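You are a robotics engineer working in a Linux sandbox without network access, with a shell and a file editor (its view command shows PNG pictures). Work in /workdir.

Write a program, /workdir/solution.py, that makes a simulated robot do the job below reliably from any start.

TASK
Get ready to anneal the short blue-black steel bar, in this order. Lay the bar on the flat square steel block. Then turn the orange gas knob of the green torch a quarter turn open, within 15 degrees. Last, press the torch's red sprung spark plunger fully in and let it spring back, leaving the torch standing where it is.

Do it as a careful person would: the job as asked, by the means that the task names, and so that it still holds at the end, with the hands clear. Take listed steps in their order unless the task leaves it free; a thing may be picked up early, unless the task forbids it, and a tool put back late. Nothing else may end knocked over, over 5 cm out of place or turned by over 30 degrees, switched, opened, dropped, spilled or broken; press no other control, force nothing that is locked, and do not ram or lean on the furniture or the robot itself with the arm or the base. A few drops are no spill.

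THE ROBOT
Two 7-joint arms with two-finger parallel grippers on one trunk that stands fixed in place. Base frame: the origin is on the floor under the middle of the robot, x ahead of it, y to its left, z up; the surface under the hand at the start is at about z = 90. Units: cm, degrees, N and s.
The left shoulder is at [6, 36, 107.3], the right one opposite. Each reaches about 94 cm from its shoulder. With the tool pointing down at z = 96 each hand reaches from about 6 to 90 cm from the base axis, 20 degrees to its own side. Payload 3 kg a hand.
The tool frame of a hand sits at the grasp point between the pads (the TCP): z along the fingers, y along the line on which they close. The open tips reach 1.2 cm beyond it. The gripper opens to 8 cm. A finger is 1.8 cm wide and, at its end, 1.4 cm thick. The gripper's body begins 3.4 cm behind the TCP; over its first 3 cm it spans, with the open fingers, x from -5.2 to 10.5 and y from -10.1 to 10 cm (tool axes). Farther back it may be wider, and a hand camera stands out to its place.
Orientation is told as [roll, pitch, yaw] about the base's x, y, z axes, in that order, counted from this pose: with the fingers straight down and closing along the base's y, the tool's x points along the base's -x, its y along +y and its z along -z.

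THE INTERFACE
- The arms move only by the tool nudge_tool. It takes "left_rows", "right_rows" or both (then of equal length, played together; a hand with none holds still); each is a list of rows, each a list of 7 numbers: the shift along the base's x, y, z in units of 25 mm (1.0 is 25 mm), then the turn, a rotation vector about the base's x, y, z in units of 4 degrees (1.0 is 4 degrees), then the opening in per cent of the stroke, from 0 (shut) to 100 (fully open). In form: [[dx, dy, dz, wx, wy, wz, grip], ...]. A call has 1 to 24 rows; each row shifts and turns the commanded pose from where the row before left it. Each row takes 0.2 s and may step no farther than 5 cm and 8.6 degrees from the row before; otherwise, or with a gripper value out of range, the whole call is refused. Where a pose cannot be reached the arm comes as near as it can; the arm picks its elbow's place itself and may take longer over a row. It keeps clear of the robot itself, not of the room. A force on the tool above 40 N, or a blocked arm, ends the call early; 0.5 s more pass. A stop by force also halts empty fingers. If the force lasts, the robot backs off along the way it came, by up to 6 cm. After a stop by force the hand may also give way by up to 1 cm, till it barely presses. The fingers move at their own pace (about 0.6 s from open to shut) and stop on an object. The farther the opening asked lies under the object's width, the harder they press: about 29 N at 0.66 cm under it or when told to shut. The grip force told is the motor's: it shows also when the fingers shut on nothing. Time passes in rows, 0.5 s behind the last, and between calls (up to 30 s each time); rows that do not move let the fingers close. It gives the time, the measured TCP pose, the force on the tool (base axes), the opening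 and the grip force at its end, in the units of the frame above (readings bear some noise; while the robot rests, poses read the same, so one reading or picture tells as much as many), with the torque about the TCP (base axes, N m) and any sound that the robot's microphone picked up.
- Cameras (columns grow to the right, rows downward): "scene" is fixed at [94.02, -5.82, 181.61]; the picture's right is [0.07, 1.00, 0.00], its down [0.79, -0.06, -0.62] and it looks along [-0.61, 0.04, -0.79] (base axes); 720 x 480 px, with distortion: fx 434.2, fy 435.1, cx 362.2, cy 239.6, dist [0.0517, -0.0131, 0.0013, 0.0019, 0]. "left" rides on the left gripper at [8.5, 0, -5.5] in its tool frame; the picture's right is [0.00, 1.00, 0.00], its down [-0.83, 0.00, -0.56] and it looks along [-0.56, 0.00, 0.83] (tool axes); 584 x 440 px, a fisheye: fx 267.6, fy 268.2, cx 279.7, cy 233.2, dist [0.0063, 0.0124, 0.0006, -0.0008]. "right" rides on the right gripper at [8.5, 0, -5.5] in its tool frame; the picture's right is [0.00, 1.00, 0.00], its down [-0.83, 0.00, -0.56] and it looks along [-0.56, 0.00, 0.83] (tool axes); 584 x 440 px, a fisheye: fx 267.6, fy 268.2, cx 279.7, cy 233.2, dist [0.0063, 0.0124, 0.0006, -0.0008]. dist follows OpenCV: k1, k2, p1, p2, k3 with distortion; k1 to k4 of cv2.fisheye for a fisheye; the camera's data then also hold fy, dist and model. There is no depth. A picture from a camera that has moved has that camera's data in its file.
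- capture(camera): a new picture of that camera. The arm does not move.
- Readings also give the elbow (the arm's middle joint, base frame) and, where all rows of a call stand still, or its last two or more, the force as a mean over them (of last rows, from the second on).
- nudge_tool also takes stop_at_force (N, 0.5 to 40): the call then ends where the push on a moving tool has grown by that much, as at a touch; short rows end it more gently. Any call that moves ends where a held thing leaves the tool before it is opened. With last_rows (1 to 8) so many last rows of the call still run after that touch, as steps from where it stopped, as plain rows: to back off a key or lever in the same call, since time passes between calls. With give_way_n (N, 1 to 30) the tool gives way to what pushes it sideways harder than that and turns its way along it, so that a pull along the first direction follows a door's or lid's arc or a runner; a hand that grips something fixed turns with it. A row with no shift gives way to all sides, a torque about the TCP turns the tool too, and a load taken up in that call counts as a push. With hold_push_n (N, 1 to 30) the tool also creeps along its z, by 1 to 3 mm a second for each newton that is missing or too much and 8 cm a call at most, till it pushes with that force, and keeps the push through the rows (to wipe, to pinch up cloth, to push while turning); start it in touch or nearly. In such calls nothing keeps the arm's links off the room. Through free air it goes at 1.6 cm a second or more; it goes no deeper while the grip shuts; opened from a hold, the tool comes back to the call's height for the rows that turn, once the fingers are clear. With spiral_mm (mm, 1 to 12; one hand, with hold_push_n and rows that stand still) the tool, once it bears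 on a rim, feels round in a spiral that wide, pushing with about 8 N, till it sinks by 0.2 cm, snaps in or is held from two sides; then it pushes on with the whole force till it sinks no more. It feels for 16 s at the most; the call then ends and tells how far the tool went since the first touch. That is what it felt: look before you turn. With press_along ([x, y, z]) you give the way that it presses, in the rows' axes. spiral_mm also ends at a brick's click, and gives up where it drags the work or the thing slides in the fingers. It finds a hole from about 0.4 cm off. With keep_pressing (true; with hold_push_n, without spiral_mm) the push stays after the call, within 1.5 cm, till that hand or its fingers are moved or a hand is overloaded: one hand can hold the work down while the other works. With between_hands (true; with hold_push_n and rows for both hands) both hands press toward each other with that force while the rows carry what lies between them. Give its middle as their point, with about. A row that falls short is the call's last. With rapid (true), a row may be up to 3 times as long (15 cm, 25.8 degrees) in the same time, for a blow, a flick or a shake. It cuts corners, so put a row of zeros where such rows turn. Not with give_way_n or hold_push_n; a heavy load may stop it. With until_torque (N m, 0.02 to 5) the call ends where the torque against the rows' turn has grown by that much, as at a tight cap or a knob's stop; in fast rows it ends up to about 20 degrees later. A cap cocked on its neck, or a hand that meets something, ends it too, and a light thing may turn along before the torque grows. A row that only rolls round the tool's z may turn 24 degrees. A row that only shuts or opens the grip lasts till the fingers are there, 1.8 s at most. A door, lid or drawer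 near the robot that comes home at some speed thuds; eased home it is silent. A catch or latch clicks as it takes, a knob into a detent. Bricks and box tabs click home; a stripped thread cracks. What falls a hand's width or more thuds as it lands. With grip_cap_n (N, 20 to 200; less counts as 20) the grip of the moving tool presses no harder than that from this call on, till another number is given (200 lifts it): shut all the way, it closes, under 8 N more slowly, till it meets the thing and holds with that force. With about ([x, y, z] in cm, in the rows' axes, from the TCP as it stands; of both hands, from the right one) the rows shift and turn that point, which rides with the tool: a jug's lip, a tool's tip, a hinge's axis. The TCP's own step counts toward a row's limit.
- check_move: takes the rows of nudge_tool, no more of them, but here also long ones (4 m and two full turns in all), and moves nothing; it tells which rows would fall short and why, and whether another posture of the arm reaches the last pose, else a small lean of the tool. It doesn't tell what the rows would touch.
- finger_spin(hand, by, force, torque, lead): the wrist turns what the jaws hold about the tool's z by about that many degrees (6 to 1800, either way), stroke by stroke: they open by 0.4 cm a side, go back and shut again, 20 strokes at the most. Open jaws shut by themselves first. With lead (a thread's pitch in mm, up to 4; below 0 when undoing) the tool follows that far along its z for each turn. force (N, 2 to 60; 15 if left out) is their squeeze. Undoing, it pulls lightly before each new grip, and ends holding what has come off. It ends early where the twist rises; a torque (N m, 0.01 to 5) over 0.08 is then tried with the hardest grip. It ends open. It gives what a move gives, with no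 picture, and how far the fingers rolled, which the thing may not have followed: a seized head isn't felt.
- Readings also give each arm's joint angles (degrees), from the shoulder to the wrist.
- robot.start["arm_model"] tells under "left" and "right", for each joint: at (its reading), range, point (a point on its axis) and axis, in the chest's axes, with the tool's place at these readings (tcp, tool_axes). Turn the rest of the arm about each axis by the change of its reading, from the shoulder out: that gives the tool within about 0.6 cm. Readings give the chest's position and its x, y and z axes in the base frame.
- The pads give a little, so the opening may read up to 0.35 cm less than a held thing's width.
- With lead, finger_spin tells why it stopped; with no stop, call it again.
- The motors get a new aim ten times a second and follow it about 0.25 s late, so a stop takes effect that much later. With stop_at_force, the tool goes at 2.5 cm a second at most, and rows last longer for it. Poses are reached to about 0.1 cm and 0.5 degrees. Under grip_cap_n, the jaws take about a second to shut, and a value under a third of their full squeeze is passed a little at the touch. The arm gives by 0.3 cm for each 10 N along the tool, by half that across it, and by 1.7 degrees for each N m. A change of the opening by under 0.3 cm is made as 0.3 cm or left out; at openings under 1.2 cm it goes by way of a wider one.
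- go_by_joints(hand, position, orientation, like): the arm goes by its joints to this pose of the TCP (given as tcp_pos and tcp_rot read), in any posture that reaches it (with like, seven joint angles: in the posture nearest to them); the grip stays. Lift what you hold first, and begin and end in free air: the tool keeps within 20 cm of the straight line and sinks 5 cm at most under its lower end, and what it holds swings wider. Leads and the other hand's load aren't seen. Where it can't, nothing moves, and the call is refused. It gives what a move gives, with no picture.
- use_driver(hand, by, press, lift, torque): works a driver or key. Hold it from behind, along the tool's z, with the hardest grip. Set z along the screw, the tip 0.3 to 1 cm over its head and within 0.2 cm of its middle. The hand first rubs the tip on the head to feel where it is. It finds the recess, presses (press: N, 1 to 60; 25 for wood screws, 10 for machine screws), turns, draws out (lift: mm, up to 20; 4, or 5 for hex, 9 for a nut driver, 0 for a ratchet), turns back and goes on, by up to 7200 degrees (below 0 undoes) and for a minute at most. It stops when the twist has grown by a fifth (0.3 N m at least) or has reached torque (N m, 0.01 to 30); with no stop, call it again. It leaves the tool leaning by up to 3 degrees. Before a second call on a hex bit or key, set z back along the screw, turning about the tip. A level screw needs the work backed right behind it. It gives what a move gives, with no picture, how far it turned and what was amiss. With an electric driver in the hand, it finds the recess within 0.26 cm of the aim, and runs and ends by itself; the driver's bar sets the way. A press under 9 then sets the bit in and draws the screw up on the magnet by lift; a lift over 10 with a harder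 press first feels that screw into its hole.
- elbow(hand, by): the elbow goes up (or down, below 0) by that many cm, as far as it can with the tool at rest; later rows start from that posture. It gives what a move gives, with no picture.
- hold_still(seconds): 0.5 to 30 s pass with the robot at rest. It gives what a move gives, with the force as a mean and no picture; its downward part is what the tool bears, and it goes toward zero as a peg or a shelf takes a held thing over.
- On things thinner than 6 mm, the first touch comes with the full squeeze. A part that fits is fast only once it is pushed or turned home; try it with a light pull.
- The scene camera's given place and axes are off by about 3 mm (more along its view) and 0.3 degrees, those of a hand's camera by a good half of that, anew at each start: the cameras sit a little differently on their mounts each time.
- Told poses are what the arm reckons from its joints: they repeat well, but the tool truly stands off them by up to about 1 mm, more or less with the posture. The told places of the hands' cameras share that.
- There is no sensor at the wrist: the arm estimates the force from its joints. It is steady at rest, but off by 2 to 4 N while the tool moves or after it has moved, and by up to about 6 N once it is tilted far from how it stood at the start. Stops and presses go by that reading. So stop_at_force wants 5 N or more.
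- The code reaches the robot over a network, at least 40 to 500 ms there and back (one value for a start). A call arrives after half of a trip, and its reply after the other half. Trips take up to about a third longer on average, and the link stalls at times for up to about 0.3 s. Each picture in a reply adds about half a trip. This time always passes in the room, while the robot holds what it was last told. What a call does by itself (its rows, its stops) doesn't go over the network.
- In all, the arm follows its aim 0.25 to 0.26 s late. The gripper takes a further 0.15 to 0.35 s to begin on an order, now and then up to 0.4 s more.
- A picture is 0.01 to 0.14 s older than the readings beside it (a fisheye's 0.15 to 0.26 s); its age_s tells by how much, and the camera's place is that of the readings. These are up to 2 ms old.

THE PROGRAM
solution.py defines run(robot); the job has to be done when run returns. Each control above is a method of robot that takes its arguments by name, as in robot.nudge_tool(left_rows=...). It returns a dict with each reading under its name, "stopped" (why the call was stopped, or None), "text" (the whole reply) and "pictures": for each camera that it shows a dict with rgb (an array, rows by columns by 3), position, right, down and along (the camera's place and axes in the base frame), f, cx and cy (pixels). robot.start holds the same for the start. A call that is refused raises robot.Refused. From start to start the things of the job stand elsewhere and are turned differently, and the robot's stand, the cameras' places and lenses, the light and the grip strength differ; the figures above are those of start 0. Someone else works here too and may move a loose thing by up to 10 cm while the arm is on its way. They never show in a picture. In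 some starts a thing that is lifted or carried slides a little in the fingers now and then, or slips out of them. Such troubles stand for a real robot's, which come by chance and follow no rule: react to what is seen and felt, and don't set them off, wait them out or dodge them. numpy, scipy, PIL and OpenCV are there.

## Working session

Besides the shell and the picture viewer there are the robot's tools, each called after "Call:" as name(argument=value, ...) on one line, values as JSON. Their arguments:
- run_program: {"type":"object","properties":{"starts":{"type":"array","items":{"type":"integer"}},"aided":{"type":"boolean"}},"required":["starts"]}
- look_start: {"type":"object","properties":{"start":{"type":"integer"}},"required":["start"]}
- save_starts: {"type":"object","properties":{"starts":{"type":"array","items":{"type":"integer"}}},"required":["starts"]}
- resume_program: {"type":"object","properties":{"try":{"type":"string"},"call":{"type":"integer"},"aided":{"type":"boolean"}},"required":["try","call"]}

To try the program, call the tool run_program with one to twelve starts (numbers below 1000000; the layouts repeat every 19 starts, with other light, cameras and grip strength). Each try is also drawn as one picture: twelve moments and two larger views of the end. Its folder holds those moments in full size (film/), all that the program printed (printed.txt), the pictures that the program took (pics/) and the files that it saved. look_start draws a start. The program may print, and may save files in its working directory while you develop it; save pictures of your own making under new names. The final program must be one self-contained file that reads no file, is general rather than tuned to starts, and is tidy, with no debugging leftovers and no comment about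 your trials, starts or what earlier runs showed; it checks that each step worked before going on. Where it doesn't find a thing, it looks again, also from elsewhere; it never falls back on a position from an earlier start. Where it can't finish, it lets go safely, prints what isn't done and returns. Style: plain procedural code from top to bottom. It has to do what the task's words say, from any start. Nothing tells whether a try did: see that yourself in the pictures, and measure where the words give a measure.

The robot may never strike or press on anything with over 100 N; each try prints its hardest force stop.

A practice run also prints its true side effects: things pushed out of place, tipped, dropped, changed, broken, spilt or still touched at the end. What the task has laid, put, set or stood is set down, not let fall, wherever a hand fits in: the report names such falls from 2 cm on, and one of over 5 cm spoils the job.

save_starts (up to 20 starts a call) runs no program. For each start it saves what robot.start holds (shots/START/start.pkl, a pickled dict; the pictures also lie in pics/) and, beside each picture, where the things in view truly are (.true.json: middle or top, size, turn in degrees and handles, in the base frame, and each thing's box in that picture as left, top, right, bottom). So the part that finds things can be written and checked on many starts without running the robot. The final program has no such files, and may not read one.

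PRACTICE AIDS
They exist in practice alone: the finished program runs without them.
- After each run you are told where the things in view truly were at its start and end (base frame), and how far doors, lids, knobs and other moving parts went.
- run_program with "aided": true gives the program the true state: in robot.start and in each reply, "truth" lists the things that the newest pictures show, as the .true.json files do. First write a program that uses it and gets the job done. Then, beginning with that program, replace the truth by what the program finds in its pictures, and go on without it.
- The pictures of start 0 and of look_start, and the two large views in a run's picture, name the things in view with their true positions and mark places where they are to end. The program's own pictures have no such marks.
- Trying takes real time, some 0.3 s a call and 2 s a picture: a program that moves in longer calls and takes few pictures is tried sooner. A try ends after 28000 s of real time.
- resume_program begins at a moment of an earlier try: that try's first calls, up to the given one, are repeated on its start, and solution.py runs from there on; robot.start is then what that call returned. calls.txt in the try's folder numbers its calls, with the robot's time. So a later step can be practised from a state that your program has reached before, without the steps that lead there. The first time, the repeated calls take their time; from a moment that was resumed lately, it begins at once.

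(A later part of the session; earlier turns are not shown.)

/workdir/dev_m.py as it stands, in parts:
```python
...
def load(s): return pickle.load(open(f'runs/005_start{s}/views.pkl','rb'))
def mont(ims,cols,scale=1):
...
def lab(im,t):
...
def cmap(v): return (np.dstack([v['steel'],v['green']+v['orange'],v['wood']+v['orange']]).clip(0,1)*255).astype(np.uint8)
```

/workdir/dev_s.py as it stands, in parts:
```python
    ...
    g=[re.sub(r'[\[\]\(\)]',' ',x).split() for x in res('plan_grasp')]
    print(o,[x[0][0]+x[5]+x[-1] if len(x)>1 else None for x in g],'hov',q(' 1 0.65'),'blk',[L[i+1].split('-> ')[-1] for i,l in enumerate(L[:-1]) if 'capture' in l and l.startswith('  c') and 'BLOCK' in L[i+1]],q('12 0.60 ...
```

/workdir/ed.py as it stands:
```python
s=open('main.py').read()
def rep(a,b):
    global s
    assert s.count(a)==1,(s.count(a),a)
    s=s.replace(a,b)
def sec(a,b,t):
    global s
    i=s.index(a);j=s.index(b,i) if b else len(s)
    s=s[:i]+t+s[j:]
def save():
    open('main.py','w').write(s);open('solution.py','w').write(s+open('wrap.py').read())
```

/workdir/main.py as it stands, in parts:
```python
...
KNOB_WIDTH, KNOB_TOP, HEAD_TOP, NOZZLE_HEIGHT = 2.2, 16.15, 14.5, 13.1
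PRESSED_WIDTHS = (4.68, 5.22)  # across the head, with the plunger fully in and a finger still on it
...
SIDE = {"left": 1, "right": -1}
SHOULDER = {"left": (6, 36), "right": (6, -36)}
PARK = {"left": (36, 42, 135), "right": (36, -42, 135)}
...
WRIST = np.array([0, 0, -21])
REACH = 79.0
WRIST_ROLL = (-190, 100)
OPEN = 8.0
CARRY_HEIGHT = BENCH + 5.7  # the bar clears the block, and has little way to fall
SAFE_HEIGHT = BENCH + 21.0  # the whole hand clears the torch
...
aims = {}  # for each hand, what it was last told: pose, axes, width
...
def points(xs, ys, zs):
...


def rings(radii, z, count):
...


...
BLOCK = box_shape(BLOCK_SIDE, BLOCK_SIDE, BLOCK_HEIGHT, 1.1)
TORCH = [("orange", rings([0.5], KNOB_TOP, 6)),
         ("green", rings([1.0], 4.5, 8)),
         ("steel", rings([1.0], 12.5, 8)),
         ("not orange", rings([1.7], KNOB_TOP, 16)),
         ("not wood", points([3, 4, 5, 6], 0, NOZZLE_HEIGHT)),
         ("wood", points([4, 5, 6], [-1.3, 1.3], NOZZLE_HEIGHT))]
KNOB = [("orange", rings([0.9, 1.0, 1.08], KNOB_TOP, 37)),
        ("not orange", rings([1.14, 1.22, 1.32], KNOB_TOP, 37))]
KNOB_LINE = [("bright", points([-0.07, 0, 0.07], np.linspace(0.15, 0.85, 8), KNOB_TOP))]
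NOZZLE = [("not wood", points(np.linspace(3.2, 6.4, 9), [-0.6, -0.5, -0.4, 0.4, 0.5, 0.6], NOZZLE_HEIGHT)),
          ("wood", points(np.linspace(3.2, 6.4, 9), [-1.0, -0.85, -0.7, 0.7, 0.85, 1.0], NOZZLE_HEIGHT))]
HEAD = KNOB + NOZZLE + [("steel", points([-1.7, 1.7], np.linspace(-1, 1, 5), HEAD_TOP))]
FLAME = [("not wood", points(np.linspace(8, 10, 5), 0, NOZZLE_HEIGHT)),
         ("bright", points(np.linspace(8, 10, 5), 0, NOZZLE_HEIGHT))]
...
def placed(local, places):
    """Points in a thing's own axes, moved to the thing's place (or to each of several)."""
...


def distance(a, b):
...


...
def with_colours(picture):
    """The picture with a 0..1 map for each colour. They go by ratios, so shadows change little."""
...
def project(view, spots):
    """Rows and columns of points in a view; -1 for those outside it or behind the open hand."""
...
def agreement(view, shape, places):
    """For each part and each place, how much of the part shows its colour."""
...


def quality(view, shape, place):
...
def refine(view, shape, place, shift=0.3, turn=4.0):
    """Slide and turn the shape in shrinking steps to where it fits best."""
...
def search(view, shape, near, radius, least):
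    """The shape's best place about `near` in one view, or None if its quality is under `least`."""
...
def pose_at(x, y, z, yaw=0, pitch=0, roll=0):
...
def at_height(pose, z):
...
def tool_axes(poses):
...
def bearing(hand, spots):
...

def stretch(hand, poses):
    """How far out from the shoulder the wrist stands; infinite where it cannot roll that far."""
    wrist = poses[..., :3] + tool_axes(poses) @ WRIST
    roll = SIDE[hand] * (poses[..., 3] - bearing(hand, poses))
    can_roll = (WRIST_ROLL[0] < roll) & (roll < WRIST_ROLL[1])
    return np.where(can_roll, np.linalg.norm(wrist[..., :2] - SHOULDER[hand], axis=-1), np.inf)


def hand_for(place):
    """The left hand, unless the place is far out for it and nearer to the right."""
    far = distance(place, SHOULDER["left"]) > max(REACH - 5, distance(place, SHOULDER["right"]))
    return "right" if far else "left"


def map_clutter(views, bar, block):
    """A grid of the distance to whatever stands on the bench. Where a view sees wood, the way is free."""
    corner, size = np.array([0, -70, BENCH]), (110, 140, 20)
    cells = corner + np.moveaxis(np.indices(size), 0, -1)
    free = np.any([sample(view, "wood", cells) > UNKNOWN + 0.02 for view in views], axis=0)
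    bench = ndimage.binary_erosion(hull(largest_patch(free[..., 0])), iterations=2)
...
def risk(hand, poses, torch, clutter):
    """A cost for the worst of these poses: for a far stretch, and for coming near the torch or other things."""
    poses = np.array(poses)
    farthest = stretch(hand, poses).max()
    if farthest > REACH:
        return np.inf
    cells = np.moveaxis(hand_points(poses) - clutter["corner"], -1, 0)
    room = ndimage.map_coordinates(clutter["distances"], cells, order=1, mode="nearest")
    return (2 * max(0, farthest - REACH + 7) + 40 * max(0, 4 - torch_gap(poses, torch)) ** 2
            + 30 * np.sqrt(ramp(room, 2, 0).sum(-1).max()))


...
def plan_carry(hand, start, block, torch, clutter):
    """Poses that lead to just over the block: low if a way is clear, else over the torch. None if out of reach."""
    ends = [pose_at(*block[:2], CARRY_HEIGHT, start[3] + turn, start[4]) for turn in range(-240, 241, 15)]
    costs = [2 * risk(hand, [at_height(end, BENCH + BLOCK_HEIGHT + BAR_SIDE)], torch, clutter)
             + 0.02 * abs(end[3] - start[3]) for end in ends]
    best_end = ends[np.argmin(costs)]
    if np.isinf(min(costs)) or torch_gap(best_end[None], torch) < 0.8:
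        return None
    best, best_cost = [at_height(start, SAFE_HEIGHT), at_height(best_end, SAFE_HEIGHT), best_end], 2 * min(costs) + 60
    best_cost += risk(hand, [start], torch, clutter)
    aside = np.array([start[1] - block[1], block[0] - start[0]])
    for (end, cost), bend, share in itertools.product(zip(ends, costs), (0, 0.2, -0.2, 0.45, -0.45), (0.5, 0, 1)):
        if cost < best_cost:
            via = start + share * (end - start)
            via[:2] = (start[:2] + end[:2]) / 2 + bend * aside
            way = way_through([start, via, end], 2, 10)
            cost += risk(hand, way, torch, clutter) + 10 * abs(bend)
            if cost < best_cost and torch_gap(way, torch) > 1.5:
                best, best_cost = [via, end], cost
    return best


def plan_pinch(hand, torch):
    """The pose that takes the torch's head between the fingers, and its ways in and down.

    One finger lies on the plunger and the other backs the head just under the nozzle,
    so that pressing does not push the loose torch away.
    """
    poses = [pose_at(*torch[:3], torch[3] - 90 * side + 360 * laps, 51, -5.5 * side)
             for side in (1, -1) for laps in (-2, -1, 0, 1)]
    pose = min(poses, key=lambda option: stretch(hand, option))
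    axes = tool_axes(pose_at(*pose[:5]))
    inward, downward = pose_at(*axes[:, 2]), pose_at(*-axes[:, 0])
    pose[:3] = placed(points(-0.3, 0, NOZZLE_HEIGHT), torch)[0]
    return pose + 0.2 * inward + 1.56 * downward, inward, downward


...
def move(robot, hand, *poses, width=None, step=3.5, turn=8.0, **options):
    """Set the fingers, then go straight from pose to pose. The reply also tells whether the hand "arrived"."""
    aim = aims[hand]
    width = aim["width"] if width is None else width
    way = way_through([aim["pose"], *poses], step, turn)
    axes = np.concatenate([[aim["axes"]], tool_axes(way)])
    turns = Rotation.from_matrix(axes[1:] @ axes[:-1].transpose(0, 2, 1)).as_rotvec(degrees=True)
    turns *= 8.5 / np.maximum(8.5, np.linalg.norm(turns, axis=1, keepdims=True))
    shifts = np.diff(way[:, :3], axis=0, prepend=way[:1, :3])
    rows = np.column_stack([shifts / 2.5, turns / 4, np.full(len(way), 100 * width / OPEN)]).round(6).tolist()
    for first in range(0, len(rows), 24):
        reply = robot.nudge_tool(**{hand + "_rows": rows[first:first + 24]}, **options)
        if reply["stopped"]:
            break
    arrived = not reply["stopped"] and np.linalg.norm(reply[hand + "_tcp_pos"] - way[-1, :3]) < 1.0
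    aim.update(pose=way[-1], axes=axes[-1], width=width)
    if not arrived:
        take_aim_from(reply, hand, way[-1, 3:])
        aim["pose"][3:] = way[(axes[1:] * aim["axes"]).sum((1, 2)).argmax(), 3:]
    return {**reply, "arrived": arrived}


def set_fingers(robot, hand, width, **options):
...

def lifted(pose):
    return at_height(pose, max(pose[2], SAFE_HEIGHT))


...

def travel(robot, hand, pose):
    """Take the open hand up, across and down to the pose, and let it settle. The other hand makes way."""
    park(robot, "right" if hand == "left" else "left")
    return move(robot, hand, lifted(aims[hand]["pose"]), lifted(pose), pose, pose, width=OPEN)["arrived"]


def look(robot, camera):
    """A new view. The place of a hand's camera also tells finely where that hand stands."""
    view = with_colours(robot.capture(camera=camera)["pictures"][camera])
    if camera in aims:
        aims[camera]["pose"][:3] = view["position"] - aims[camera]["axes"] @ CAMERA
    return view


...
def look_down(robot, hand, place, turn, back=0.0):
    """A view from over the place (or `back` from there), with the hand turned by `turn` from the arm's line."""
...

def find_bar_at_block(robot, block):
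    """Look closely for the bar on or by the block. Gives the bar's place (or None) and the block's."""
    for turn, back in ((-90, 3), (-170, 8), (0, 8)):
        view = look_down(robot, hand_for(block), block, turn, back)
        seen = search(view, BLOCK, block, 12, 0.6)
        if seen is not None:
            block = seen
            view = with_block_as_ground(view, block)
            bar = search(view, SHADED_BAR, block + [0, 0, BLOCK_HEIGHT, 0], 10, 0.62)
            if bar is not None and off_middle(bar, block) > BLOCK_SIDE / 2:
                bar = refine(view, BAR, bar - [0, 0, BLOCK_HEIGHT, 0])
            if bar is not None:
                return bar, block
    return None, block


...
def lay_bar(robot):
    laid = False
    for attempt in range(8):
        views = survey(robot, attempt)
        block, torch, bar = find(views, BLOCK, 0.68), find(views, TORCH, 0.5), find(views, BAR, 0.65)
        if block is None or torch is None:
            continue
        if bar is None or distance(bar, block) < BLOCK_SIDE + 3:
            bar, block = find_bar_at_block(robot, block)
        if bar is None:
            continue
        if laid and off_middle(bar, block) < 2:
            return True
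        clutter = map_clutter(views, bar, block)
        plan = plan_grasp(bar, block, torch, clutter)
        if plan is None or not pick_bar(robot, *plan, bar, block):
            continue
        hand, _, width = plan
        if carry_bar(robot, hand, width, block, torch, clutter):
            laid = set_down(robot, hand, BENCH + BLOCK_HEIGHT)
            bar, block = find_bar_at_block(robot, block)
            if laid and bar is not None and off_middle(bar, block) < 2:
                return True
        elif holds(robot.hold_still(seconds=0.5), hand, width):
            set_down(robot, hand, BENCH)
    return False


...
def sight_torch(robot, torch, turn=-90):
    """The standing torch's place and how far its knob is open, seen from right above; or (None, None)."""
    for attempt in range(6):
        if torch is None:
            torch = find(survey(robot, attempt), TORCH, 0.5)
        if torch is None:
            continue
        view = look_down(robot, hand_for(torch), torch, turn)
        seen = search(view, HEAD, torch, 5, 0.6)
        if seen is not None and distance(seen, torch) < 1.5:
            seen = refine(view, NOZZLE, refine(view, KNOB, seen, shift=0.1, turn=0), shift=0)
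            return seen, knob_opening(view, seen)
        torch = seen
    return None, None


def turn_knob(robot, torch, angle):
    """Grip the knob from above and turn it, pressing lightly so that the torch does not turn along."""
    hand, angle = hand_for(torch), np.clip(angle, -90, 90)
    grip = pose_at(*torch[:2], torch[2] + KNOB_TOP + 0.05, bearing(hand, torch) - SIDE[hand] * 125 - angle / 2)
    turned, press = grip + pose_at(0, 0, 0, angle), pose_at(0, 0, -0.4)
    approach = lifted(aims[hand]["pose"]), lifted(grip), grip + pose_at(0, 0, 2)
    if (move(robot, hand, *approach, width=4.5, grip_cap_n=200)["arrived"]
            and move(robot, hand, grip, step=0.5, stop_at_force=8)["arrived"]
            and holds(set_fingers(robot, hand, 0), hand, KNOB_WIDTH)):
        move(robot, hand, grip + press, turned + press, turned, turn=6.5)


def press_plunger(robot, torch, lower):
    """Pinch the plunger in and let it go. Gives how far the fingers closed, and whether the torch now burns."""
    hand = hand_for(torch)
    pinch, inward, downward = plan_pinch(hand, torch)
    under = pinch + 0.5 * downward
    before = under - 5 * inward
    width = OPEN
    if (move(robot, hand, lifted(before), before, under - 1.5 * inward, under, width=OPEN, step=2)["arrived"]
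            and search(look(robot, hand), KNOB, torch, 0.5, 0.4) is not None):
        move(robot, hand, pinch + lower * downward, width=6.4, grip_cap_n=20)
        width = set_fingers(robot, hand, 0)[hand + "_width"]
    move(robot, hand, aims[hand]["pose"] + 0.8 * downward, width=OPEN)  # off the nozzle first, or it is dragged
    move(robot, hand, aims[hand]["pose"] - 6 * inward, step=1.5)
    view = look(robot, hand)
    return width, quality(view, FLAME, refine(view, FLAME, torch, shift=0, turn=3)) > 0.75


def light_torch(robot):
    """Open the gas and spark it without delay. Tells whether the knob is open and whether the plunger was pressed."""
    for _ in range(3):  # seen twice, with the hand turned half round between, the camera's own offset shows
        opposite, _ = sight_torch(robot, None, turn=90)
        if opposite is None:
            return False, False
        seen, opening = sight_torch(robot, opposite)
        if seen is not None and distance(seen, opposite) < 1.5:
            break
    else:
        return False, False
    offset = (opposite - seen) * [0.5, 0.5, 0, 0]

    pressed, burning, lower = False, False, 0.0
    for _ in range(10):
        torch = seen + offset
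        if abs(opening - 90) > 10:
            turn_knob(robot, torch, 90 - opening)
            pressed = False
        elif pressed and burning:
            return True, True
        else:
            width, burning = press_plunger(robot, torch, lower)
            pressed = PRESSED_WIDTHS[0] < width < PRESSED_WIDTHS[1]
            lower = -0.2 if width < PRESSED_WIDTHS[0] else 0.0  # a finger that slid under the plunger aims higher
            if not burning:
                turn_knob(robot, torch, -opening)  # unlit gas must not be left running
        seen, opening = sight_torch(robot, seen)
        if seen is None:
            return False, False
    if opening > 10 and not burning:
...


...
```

```bash
cd /workdir && for s in 381 386 389 392 397 398; do echo == $s; grep -B2 -E "search.*(KNOB|HEAD).*-> None" runs/017_start$s/log.txt | grep -E "capture|search|quality" | cut -c1-160; done
```

```text
== 381
   capture 9 left t None
  search (. HEAD [ 45.66 -14.55  90.   265.51] 5 0.60)  -> None
   capture 13 left t None
  search (. HEAD [ 45.65 -14.57  90.   265.66] 5 0.60)  -> None
  capture 20 left t None
  search (. KNOB [ 45.57 -14.89  90.   270.27] 0.50 0.40)  -> None
  capture 24 left t None
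  search (. KNOB [ 45.54 -14.85  90.   270.5 ] 0.50 0.40)  -> None
   capture 30 left t None
  search (. HEAD [ 45.26 -14.83  90.   270.63] 5 0.60)  -> None
   capture 34 left t None
  search (. HEAD [ 45.68 -14.85  90.   264.97] 5 0.60)  -> None
== 386
  capture 12 left t None
  search (. KNOB [ 45.52 -10.03  90.   270.87] 0.50 0.40)  -> None
== 389
  capture 12 left t None
  search (. KNOB [ 50.31  -5.1   90.   271.06] 0.50 0.40)  -> None
== 392
   capture 10 left t None
  search (. HEAD [ 40.3  -10.11  90.   269.85] 5 0.60)  -> None
  capture 16 left t None
  search (. KNOB [ 40.39 -10.14  90.   271.19] 0.50 0.40)  -> None
  capture 20 left t None
  search (. KNOB [ 40.38 -10.11  90.   272.03] 0.50 0.40)  -> None
  capture 24 left t None
  search (. KNOB [ 40.29  -9.96  90.   273.25] 0.50 0.40)  -> None
  capture 28 left t None
  search (. KNOB [ 40.26  -9.92  90.   274.06] 0.50 0.40)  -> None
  capture 32 left t None
  search (. KNOB [ 40.29  -9.91  90.   273.44] 0.50 0.40)  -> None
== 397
   capture 10 left t None
  search (. HEAD [ 45.5   -5.09  90.   270.08] 5 0.60)  -> None
== 398
   capture 9 left t None
  search (. HEAD [ 40.9   -9.55  90.   269.7 ] 5 0.60)  -> None
   capture 13 left t None
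  search (. HEAD [ 39.95 -10.04  90.   271.  ] 5 0.60)  -> None
   capture 17 left t None
  search (. HEAD [ 39.95 -10.03  90.   271.  ] 5 0.60)  -> None
   capture 22 left t None
  search (. HEAD [ 40.62  -9.81  90.   269.99] 5 0.60)  -> None
```

```bash
cd /workdir && cat > dev_t.py <<'E'
from dev_m import *
import main as M
ims=[]
for s,i,p in [(381,9,[45.66,-14.55,90,265]),(386,12,[45.52,-10.03,90,270]),(392,10,[40.3,-10.11,90,270]),(392,16,[40.39,-10.14,90,271]),(397,10,[45.5,-5.09,90,270]),(398,13,[39.95,-10.04,90,271])]:
    V=pickle.load(open(f'runs/017_start{s}/views.pkl','rb'))
    v=M.with_colours(V[i][1]); im=np.ascontiguousarray(v['rgb'][:,:,::-1]).copy(); c=cmap(v)
    for r,cc in M.project(v,M.placed(M.KNOB[0][1],p)).T: c[int(r),int(cc)]=255
    ims+= [lab(im,s),c]
    print(s,M.agreement(v,M.HEAD,np.array(p,float)))
cv2.imwrite('v/m.png',mont(ims,4,0.7))
E
python dev_t.py
```

```text
381 [0.47479343 0.6613683  0.44250417 0.54139686 0.5004216 ]
386 [0.54292804 0.8575567  0.7487133  0.6567972  0.8030831 ]
392 [0.5985659 0.6840837 0.6371101 0.6856765 0.9120952]
392 [0.5295325  0.840451   0.754371   0.5246032  0.90005934]
397 [0.569919   0.6567167  0.66416574 0.69935274 0.8906905 ]
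398 [0.3973296  0.6819647  0.43383658 0.5650933  0.77350837]
```

View /workdir/v/m.png

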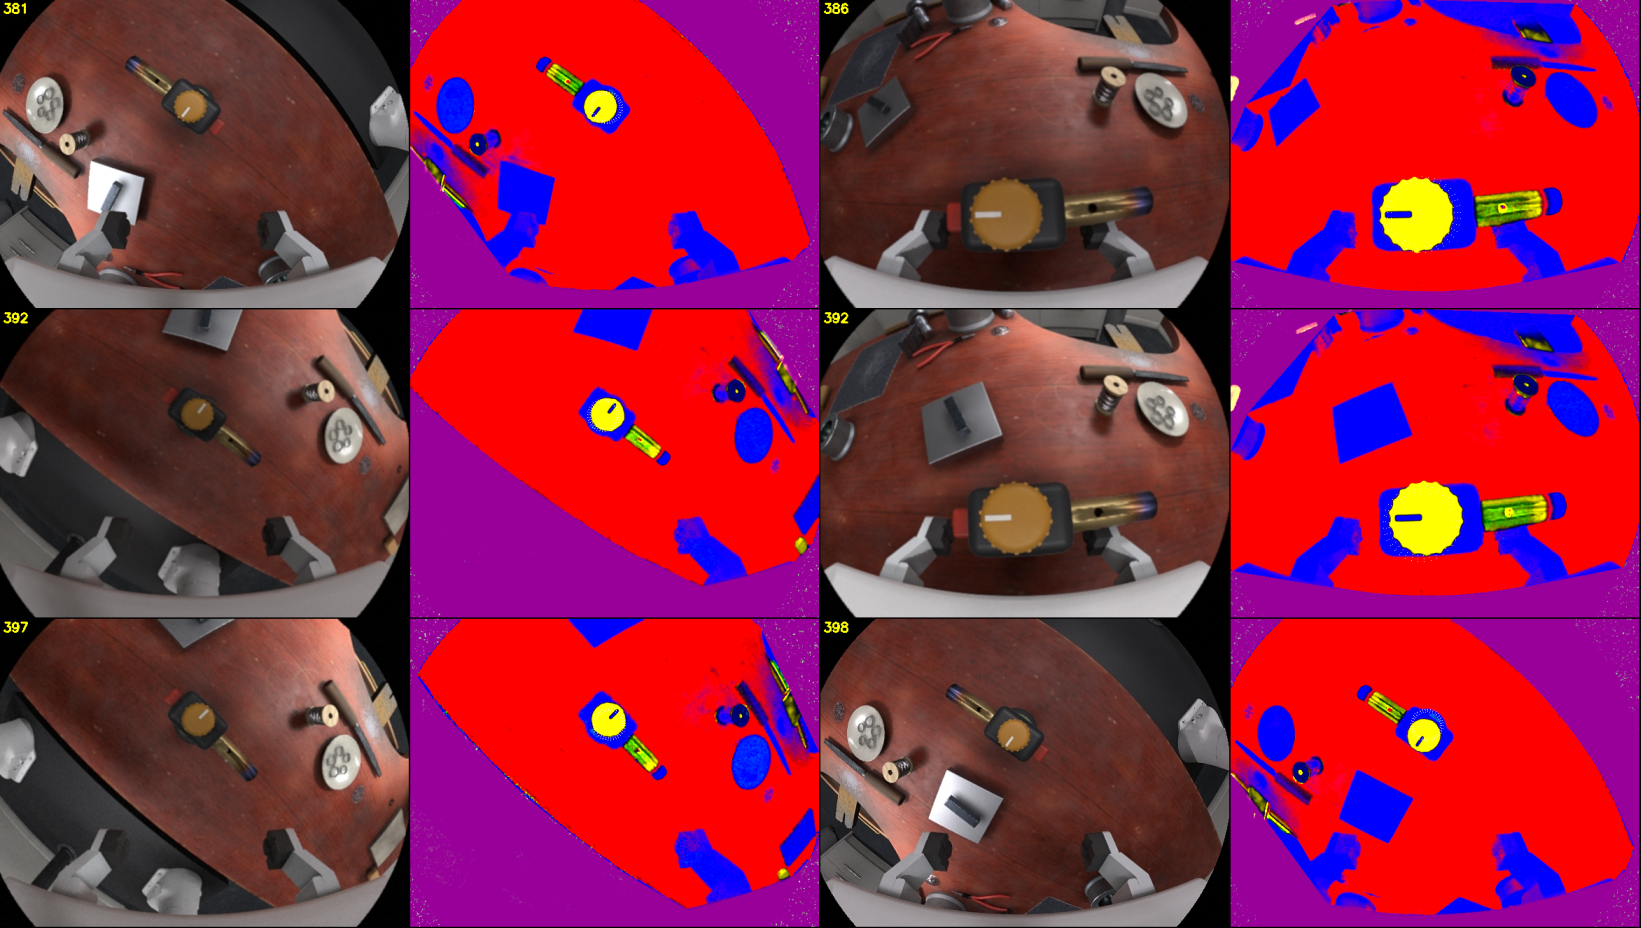

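```bash
cd /workdir && grep -v -E "quality|search \(\. (TORCH|BLOCK|BAR) (\(55|.* 2 0\))" runs/017_start383/log.txt | cut -c1-260 | sed -n 1,48p
```

```text
 move ( right [ 41.63 -25.   136.43   0.     0.     0.  ] [ 36. -42. 135.   0.   0.   0.]) {'width': 8.0} -> R(t2.2 True w8.0 F[0.3, -1.0, -0.1]  )
 move ( left [ 46.37  14.24 139.31   0.     0.     0.  ] [ 42.  16. 132.   0.   4.   0.] [ 42.  16. 132.   0.   4.   0.] [ 42.  16. 132.   0.   4.   0.]) {'width': 8.0} -> R(t4.1 True w8.0 F[-0.1, -0.8, -0.8]  )
 capture 0 left t None
 capture 1 right t None
 capture 2 scene t None
 find ((. . .) BLOCK 0.68)  -> [ 74.46  -2.67  90.   339.59]
 find ((. . .) TORCH 0.50)  -> [ 50.51  -9.63  90.   271.  ]
 find ((. . .) BAR 0.65)  -> [ 48.54   7.87  90.   206.71]
 plan_grasp ([ 48.54   7.87  90.   206.71] [ 74.46  -2.67  90.   339.59] [ 50.51  -9.63  90.   271.  ] .)  -> (left [ 48.54   7.87  91.5  -63.29   0.     0.  ] 6.20)
  move ( left [ 41.9   15.92 131.94   0.     4.     0.  ] [ 48.54   7.87 111.   -63.29   0.     0.  ] [ 48.54   7.87  99.5  -63.29   0.     0.  ] [ 48.54   7.87  99.5  -63.29   0.     0.  ]) {'width': 8.0} -> R(t15.0 True w8.0 F[1.1, 0.5, 0.5]  )
  capture 3 left t None
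  search (. BAR [ 48.54   7.87  90.   206.71] 1 0.65)  -> [ 48.76   8.06  90.   206.33]
  move ( left [ 48.76   8.06  94.5  -63.67   0.     0.  ]) {'width': 8.0, 'step': 2} -> R(t16.5 True w8.0 F[0.6, 0.2, 0.7]  )
  move ( left [ 48.76   8.06  91.5  -63.67   0.     0.  ]) {'step': 0.5, 'stop_at_force': 8} -> R(t18.4 True w8.0 F[1.0, 0.3, 1.1]  )
  move ( left [ 48.76   8.06  91.5  -63.67   0.     0.  ]) {'width': 0} -> R(t20.1 True w6.16 F[1.2, 0.4, 1.2]  )
  move ( left [ 48.76   8.06  95.7  -63.67   0.     0.  ]) {'step': 1} -> R(t21.8 True w6.16 F[-0.1, 0.9, -1.2]  )
 pick_bar ( left [ 48.54   7.87  91.5  -63.29   0.     0.  ] 6.20 [ 48.54   7.87  90.   206.71] [ 74.46  -2.67  90.   339.59])  -> True
  plan_carry (left [ 48.76   8.06  95.7  -63.67   0.     0.  ] [ 74.46  -2.67  90.   339.59] [ 50.51  -9.63  90.   271.  ] .)  -> ([ 61.61   2.7   95.7  -93.67   0.     0.  ] [ 74.46  -2.67  95.7  -93.67   0.     0.  ])
  move ( left [ 61.61   2.7   95.7  -93.67   0.     0.  ] [ 74.46  -2.67  95.7  -93.67   0.     0.  ]) {'step': 2, 'turn': 6} -> R(t26.0 True w6.16 F[-0.6, -0.3, -1.6]  )
  capture 4 left t None
  move ( left [ 74.46  -3.19  95.7  -93.67   0.     0.  ])  -> R(t27.1 True w6.16 F[0.1, 0.4, -1.2]  )
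 carry_bar ( left 6.20 [ 74.46  -2.67  90.   339.59] [ 50.51  -9.63  90.   271.  ] .)  -> True
  move ( left [ 74.46  -3.19  93.4  -93.67   0.     0.  ]) {'step': 0.3, 'stop_at_force': 9} -> R(t29.5 True w6.16 F[0.8, 0.5, 3.5]  )
  move ( left [ 74.46  -3.19  93.4  -93.67   0.     0.  ]) {'width': 8.0} -> R(t31.7 True w7.96 F[1.4, 0.5, 0.8]  )
 set_down ( left 92.00)  -> True
   move ( left [ 74.46  -3.19 111.   -93.67   0.     0.  ] [ 36.  42. 135.   0.   0.   0.]) {'width': 8.0} -> R(t35.6 False w7.96 F[-0.2, -0.4, -0.1]  )
   move ( right [ 36.   -41.91 135.04   0.     0.     0.  ] [ 72.71   0.93 111.   115.96  14.     0.  ] [ 72.71   0.93 111.   115.96  14.     0.  ] [ 72.71   0.93 111.   115.96  14.     0.  ]) {'width': 8.0} -> R(t42.7 False w7.96 F[0.0, -1.3, -0.3]  )
   capture 5 right t None
  look_down ( right [ 74.46  -2.67  90.   339.59] -90 3)  -> .
  search (. BLOCK [ 74.46  -2.67  90.   339.59] 12 0.60)  -> [ 74.68  -3.31  90.   339.35]
  search (. other [ 74.68  -3.31  92.   339.35] 10 0.62)  -> [ 74.85  -3.57  92.   180.49]
 find_bar_at_block ( [ 74.46  -2.67  90.   339.59])  -> ([ 74.85  -3.57  92.   180.49] [ 74.68  -3.31  90.   339.35])
  move ( right [ 65.44  -7.74 115.72  90.19  10.89   0.  ] [ 36. -42. 135.   0.   0.   0.]) {'width': 8.0} -> R(t47.7 True w7.96 F[-0.6, -0.3, 0.5]  )
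  move ( left [ 68.38   4.2  111.   -78.88   0.     0.  ] [ 42.  16. 132.   0.   4.   0.] [ 42.  16. 132.   0.   4.   0.] [ 42.  16. 132.   0.   4.   0.]) {'width': 8.0} -> R(t52.4 True w7.96 F[1.1, 0.0, -0.3]  )
  capture 6 left t None
  capture 7 right t None
  capture 8 scene t None
  find ((. . .) TORCH 0.50)  -> [ 50.49  -9.63  90.   271.28]
   move ( left [ 41.93  15.9  132.01   0.     4.     0.  ] [ 55.16  -5.07 111.    44.28  17.     0.  ] [ 55.16  -5.07 111.    44.28  17.     0.  ] [ 55.16  -5.07 111.    44.28  17.     0.  ]) {'width': 8.0} -> R(t56.9 True w7.96 F[1.4, -0.4, 1.2]  )
   capture 9 left t None
  look_down ( left [ 50.49  -9.63  90.   271.28] 90)  -> .
  search (. HEAD [ 50.49  -9.63  90.   271.28] 5 0.60)  -> [ 50.37 -10.05  90.   269.8 ]
  knob_opening (. [ 50.36 -10.05  90.   269.87])  -> -0.40
 sight_torch ( None) {'turn': 90} -> ([ 50.36 -10.05  90.   269.87] -0.40)
   move ( left [ 55.13  -5.08 111.01  44.28  17.     0.  ] [  45.67  -14.57  111.   -136.07   17.      0.  ] [  45.67  -14.57  111.   -136.07   17.      0.  ] [  45.67  -14.57  111.   -136.07   17.      0.  ]) {'width': 8.0} -> R(t63.6 True w7.96 F[0.6, -1.2, 
   capture 10 left t None
  look_down ( left [ 50.36 -10.05  90.   269.87] -90)  -> .
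  search (. HEAD [ 50.36 -10.05  90.   269.87] 5 0.60)  -> [ 50.52 -10.1   90.   270.04]
```

```bash
cd /workdir && ls runs/017_start383 runs/017_start383/film; cut -c1-400 runs/017_start383/calls.txt | sed -n 16,26p
```

```text
runs/017_start383:
calls.txt
film
film.png
log.txt
pics
printed.txt
solution.py
views.pkl

runs/017_start383/film:
00_0s.png
01_4s.png
02_20s.png
03_26s.png
04_32s.png
05_48s.png
06_53s.png
07_68s.png
08_76s.png
09_83s.png
10_97s.png
11_97s.png
16 30.6 s hold_still
17 31.7 s nudge_tool
18 33.3 s nudge_tool
19 35.6 s nudge_tool
20 42.7 s nudge_tool
21 42.8 s capture
22 47.7 s nudge_tool
23 52.4 s nudge_tool
24 52.5 s capture
25 52.6 s capture
26 52.7 s capture
```

View /workdir/runs/017_start383/film.png

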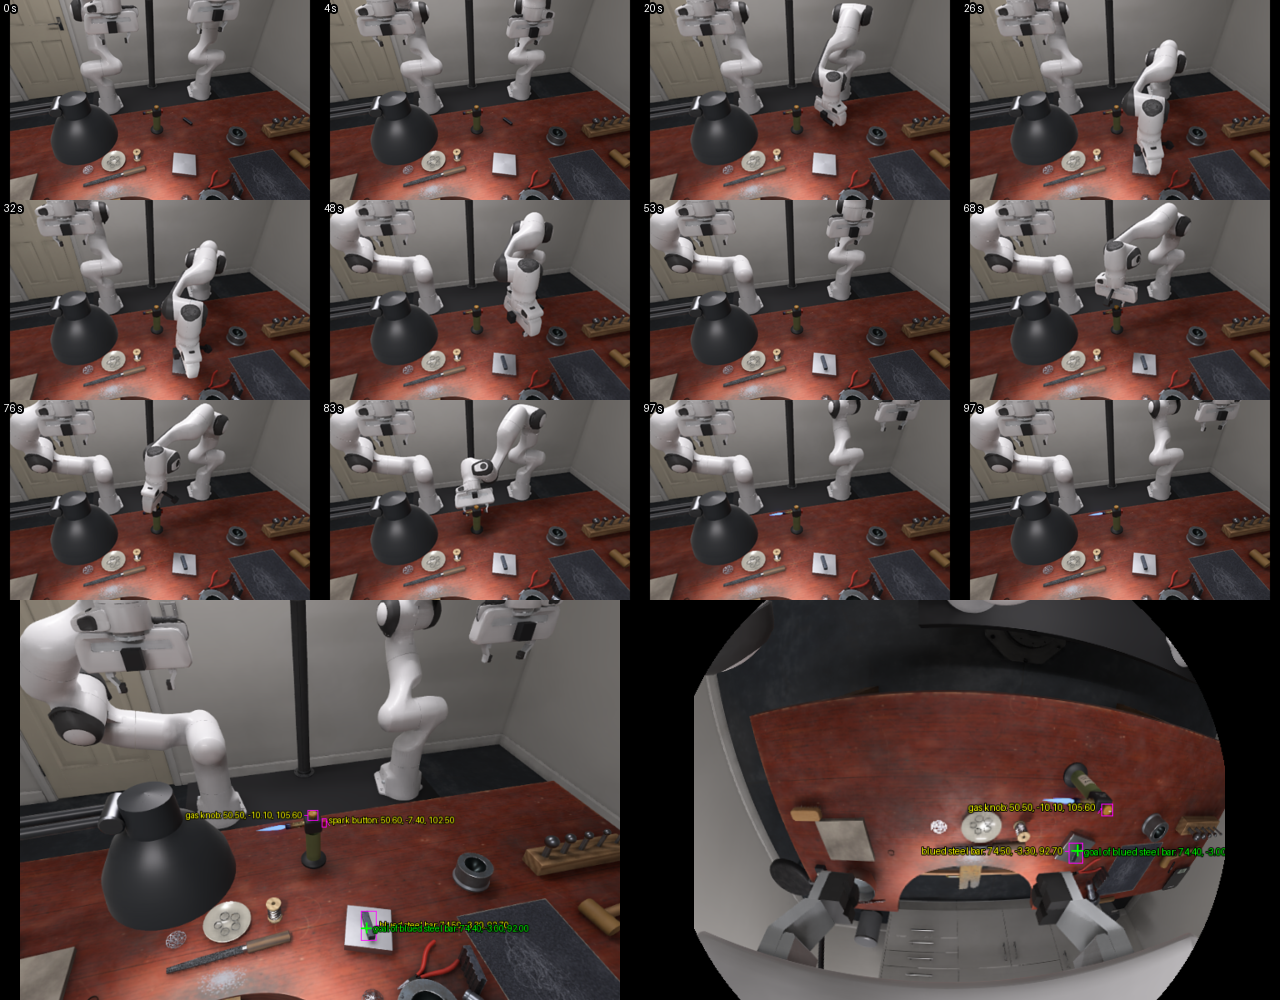

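```bash
cd /workdir && python - <<'E'
from dev_m import *
V=pickle.load(open('runs/017_start383/views.pkl','rb'))
cv2.imwrite('v/m.png',mont([lab(V[i][1]['rgb'][:,:,::-1],V[i][0]) for i in (0,1,2,5)],2,0.9))
E
```

```text
(no output)
```

View /workdir/v/m.png

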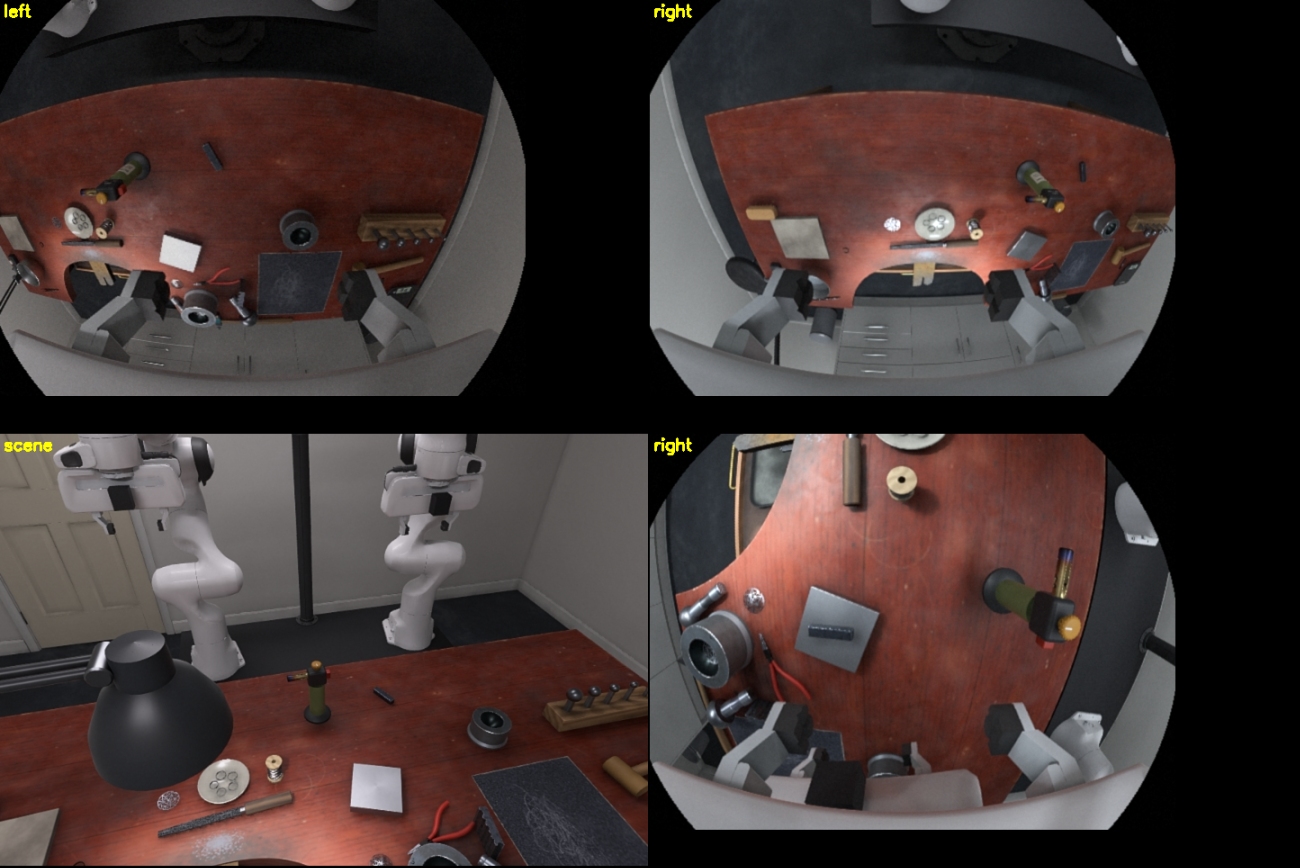

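```bash
cd /workdir && cp main.py main_v1.py && python - <<'E'
from ed import *
rep('''REACH = 79.0
''','''REACH, HIGH_REACH = 79.0, 74.0  # of the wrist, with the hand on the bench and at the safe height
''')
rep('''TORCH = [("orange", rings([0.5], KNOB_TOP, 6)),
         ("green", rings([1.0], 4.5, 8)),
         ("steel", rings([1.0], 12.5, 8)),
         ("not orange", rings([1.7], KNOB_TOP, 16)),
         ("not wood", points([3, 4, 5, 6], 0, NOZZLE_HEIGHT)),
         ("wood", points([4, 5, 6], [-1.3, 1.3], NOZZLE_HEIGHT))]
KNOB = [("orange", rings([0.9, 1.0, 1.08], KNOB_TOP, 37)),
        ("not orange", rings([1.14, 1.22, 1.32], KNOB_TOP, 37))]
''','''KNOB = [("orange", rings([0.5], KNOB_TOP, 6))]
TORCH = KNOB + [("green", rings([1.0], 4.5, 8)),
                ("steel", rings([1.0], 12.5, 8)),
                ("not orange", rings([1.7], KNOB_TOP, 16)),
                ("not wood", points([3, 4, 5, 6], 0, NOZZLE_HEIGHT)),
                ("wood", points([4, 5, 6], [-1.3, 1.3], NOZZLE_HEIGHT))]
KNOB_RIM = [("orange", rings([0.9, 1.0, 1.08], KNOB_TOP, 37)),
            ("not orange", rings([1.14, 1.22, 1.32], KNOB_TOP, 37))]
''')
rep('HEAD = KNOB + NOZZLE +','HEAD = KNOB + KNOB_RIM + NOZZLE +')
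rep('refine(view, KNOB, seen, shift=0.1','refine(view, KNOB_RIM, seen, shift=0.1')
sec('def stretch(','def hand_for(','''def stretch(hand, poses):
    """How far out from the shoulder the wrist stands."""
    wrist = poses[..., :3] + tool_axes(poses) @ WRIST
    return np.linalg.norm(wrist[..., :2] - SHOULDER[hand], axis=-1)


def can_roll(hand, poses):
    roll = SIDE[hand] * (poses[..., 3] - bearing(hand, poses))
    return np.all((WRIST_ROLL[0] < roll) & (roll < WRIST_ROLL[1]))


def lifted(hand, pose):
    """The pose at a safe height, drawn in toward the shoulder if it is too far out there."""
    inward = np.subtract(SHOULDER[hand], pose[:2]) / distance(SHOULDER[hand], pose)
    x, y = pose[:2] + max(0, stretch(hand, pose) - HIGH_REACH) * inward
    return pose_at(x, y, max(pose[2], SAFE_HEIGHT), *pose[3:])


''')
rep('    if farthest > REACH:\n','    if farthest > REACH or not can_roll(hand, poses):\n')
rep('''    best, best_cost = [at_height(start, SAFE_HEIGHT), at_height(best_end, SAFE_HEIGHT), best_end], 2 * min(costs) + 60
    best_cost += risk(hand, [start], torch, clutter)
''','''    best = [lifted(hand, start), lifted(hand, best_end), best_end]
    best_cost = 60 + 2 * min(costs) + risk(hand, [start], torch, clutter)
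''')
rep('''        if reply["stopped"]:
            break
    arrived = not reply["stopped"] and np.linalg.norm(reply[hand + "_tcp_pos"] - way[-1, :3]) < 1.0
''','''        arrived = not reply["stopped"] and np.linalg.norm(reply[hand + "_tcp_pos"] - way[:first + 24][-1, :3]) < 1.0
        if not arrived:
            break
''')
sec('def lifted(pose):','def look(robot','''def way_up(hand):
    """Poses that lead straight up off whatever the hand is at, then to a safe height."""
    pose = aims[hand]["pose"]
    if pose[2] > CARRY_HEIGHT:
        return [lifted(hand, pose)]
    return [at_height(pose, CARRY_HEIGHT + 2), lifted(hand, pose)]


def park(robot, hand):
    if distance(aims[hand]["pose"], PARK[hand]) > 2:
        move(robot, hand, *way_up(hand), pose_at(*PARK[hand]), width=OPEN)


def travel(robot, hand, pose):
    """Take the open hand up, across and down to the pose, and let it settle. The other hand makes way."""
    park(robot, "right" if hand == "left" else "left")
    return move(robot, hand, *way_up(hand), lifted(hand, pose), pose, pose, width=OPEN)["arrived"]


''')
rep('''    travel(robot, hand, pose)
    return look(robot, hand)''','''    travel(robot, hand, lifted(hand, pose))
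    return look(robot, hand)''')
rep('def find_bar_at_block(robot, block):','def find_bar_at_block(robot, hand, block):')
rep('look_down(robot, hand_for(block), block, turn, back)','look_down(robot, hand, block, turn, back)')
rep('''            bar, block = find_bar_at_block(robot, block)
        if bar is None:''','''            bar, block = find_bar_at_block(robot, hand_for(block), block)
        if bar is None:''')
rep('''            bar, block = find_bar_at_block(robot, block)
            if laid''','''            bar, block = find_bar_at_block(robot, hand, block)
            if laid''')
rep('''    approach = lifted(aims[hand]["pose"]), lifted(grip), grip + pose_at(0, 0, 2)
''','''    approach = *way_up(hand), lifted(hand, grip), grip + pose_at(0, 0, 2)
''')
sec('def press_plunger(','def light_torch(','''def press_plunger(robot, torch):
    """Pinch the plunger in and let it go, twice if need be. Tells whether it went fully in, and whether it lit."""
    hand = hand_for(torch)
    pinch, inward, downward = plan_pinch(hand, torch)
    under = pinch + 0.5 * downward
    before = under - 5 * inward
    for _ in range(2):
        approach = at_height(before, aims[hand]["pose"][2]), before, under - 1.5 * inward, under
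        in_place = (move(robot, hand, *approach, width=OPEN, step=2)["arrived"]
                    and quality(look(robot, hand), KNOB, torch) > 0.4)
        width = OPEN
        if in_place:
            move(robot, hand, pinch, width=6.4, grip_cap_n=20)
            width = set_fingers(robot, hand, 0)[hand + "_width"]
        move(robot, hand, aims[hand]["pose"] + 0.8 * downward, width=OPEN)  # off the nozzle first, or it is dragged
        move(robot, hand, aims[hand]["pose"] - 6 * inward, step=1.5)
        view = look(robot, hand)
        burning = quality(view, FLAME, refine(view, FLAME, torch, shift=0, turn=3)) > 0.75
        pressed = PRESSED_WIDTHS[0] < width < PRESSED_WIDTHS[1]
        if (pressed and burning) or not in_place or quality(view, KNOB, torch) < 0.4:
            break
        if width < PRESSED_WIDTHS[0]:
            pinch = pinch - 0.2 * downward  # the finger slid under the plunger
    return pressed, burning


''')
rep('''    pressed, burning, lower = False, False, 0.0
''','''    pressed = burning = False
''')
sec('''            width, burning = press_plunger(robot, torch, lower)''','''            if not burning:
                turn_knob''','''            pressed, burning = press_plunger(robot, torch)
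''')
save()
E
cat > dev_h.py <<'E'
# replay every HEAD search and pinch-in check of the logged runs
from dev_m import *
import main as M,re,time
for d in sorted(glob.glob(f'runs/{sys.argv[1]}_*')):
    try: V=pickle.load(open(d+'/views.pkl','rb'))
    except Exception: continue
    out=[]
    for l in open(d+'/log.txt'):
        if 'capture' in l: i=int(l.split()[1])
        m=re.search(r'search \(\. (HEAD|KNOB) \[(.*?)\]',l)
        if m:
            p=np.array(m[2].split(),float);v=M.with_colours(V[i][1])
            if m[1]=='KNOB': out.append('k%.2f'%M.quality(v,M.KNOB,p))
            else:
                qs=[];ps=[]
                for o in ((0,0),(.25,.25),(.12,.37),(.37,.12),(0,.25),(.25,0)):
                    s=M.search(v,M.HEAD,p+[*o,0,0],5,0);qs.append(0 if s is None else M.quality(v,M.HEAD,s));ps.append(s)
                out.append('%.2f/%.2f'%(min(qs),np.ptp(ps,axis=0)[:2].max()))
    print(d[14:],*out)
E
python dev_h.py 017; python dev_h.py 016
```

```text
381 0.89/0.02 0.89/0.01 0.89/0.01 0.90/0.01 0.87/0.01 k0.92 0.90/0.02 0.87/0.01 k0.83 0.90/0.01 0.87/0.01 k0.83 0.87/0.01 0.87/0.01 0.87/0.01
383 0.89/0.01 0.88/0.01 0.87/0.01 k0.83 0.87/0.01
384 0.91/0.02 0.91/0.01 0.89/0.01 0.87/0.01 k0.97 0.87/0.01
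386 0.91/0.01 0.90/0.01 0.87/0.01 k0.83 0.89/0.01 0.87/0.01 k0.94 0.87/0.01
387 0.91/0.01 0.89/0.01 0.87/0.01 k0.83 0.87/0.01
388 0.86/0.01 0.86/0.01 0.84/0.01 k1.00 0.81/0.07
389 0.90/0.01 0.89/0.01 0.87/0.01 k1.00 0.90/0.01 0.87/0.01 k1.00 0.87/0.01
390 0.90/0.01 0.90/0.01 0.87/0.01 k0.97 0.87/0.01
392 0.91/0.01 0.90/0.02 0.90/0.01 0.87/0.02 k1.00 0.90/0.01 0.87/0.01 k1.00 0.90/0.01 0.87/0.01 k1.00 0.91/0.01 0.87/0.01 k1.00 0.90/0.01 0.87/0.01 k1.00 0.90/0.01
394 0.84/0.01 0.84/0.02 0.83/0.02 k1.00 0.84/0.02
397 0.88/0.01 0.87/0.01 0.86/0.01 0.86/0.01 k0.83 0.86/0.01
398 0.91/0.01 0.90/0.01 0.91/0.01 0.91/0.01 0.90/0.01 0.90/0.01 0.87/0.07 k1.00 0.88/0.00
190 0.90/0.01 0.90/0.01 0.87/0.01 0.86/0.01
195 0.88/0.01 0.88/0.01 0.87/0.01 0.87/0.01
201 0.91/0.01 0.89/0.01 0.87/0.09 0.87/0.01
203 0.91/0.01 0.90/0.01 0.87/0.01 0.87/0.01
205 0.90/0.01 0.91/0.01 0.87/0.01 0.87/0.01
206 0.81/0.05 0.80/0.08 0.79/0.03 0.80/0.01
```

```bash
cd /workdir && python - <<'E'
from ed import *
sec('def way_up(hand):','def park(','')
rep('*way_up(hand), pose_at(*PARK[hand])','lifted(hand, aims[hand]["pose"]), pose_at(*PARK[hand])')
rep('''    return move(robot, hand, *way_up(hand), lifted(hand, pose), pose, pose, width=OPEN)["arrived"]''','''    return move(robot, hand, lifted(hand, aims[hand]["pose"]), lifted(hand, pose), pose, pose, width=OPEN)["arrived"]''')
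rep('approach = *way_up(hand), lifted','approach = lifted(hand, aims[hand]["pose"]), lifted')
rep('key=lambda option: stretch(hand, option))','key=lambda option: (not can_roll(hand, option), stretch(hand, option)))')
save()
E
sed -i "s/'in',q('0.50 0.40'),'fl',\[L\[i-1\]\[-4:\] for i,l in enumerate(L) if 'press_plunger' in l\]/'in',res('quality (. KNOB'),'w',[re.search(r' w(\\\\S+)',l)[1] for l in L if 'click' in l]/" dev_s.py; tail -1 dev_s.py | cut -c250-
```

```text
,min(q(' 5 0.60'),default=0),'in',res('quality (. KNOB'),'w',[re.search(r' w(\S+)',l)[1] for l in L if 'click' in l],res('press_pl'),[round(float(x)) for x in res('knob_opening')],'stops',[x[:60] for x in res(' False w')])
```

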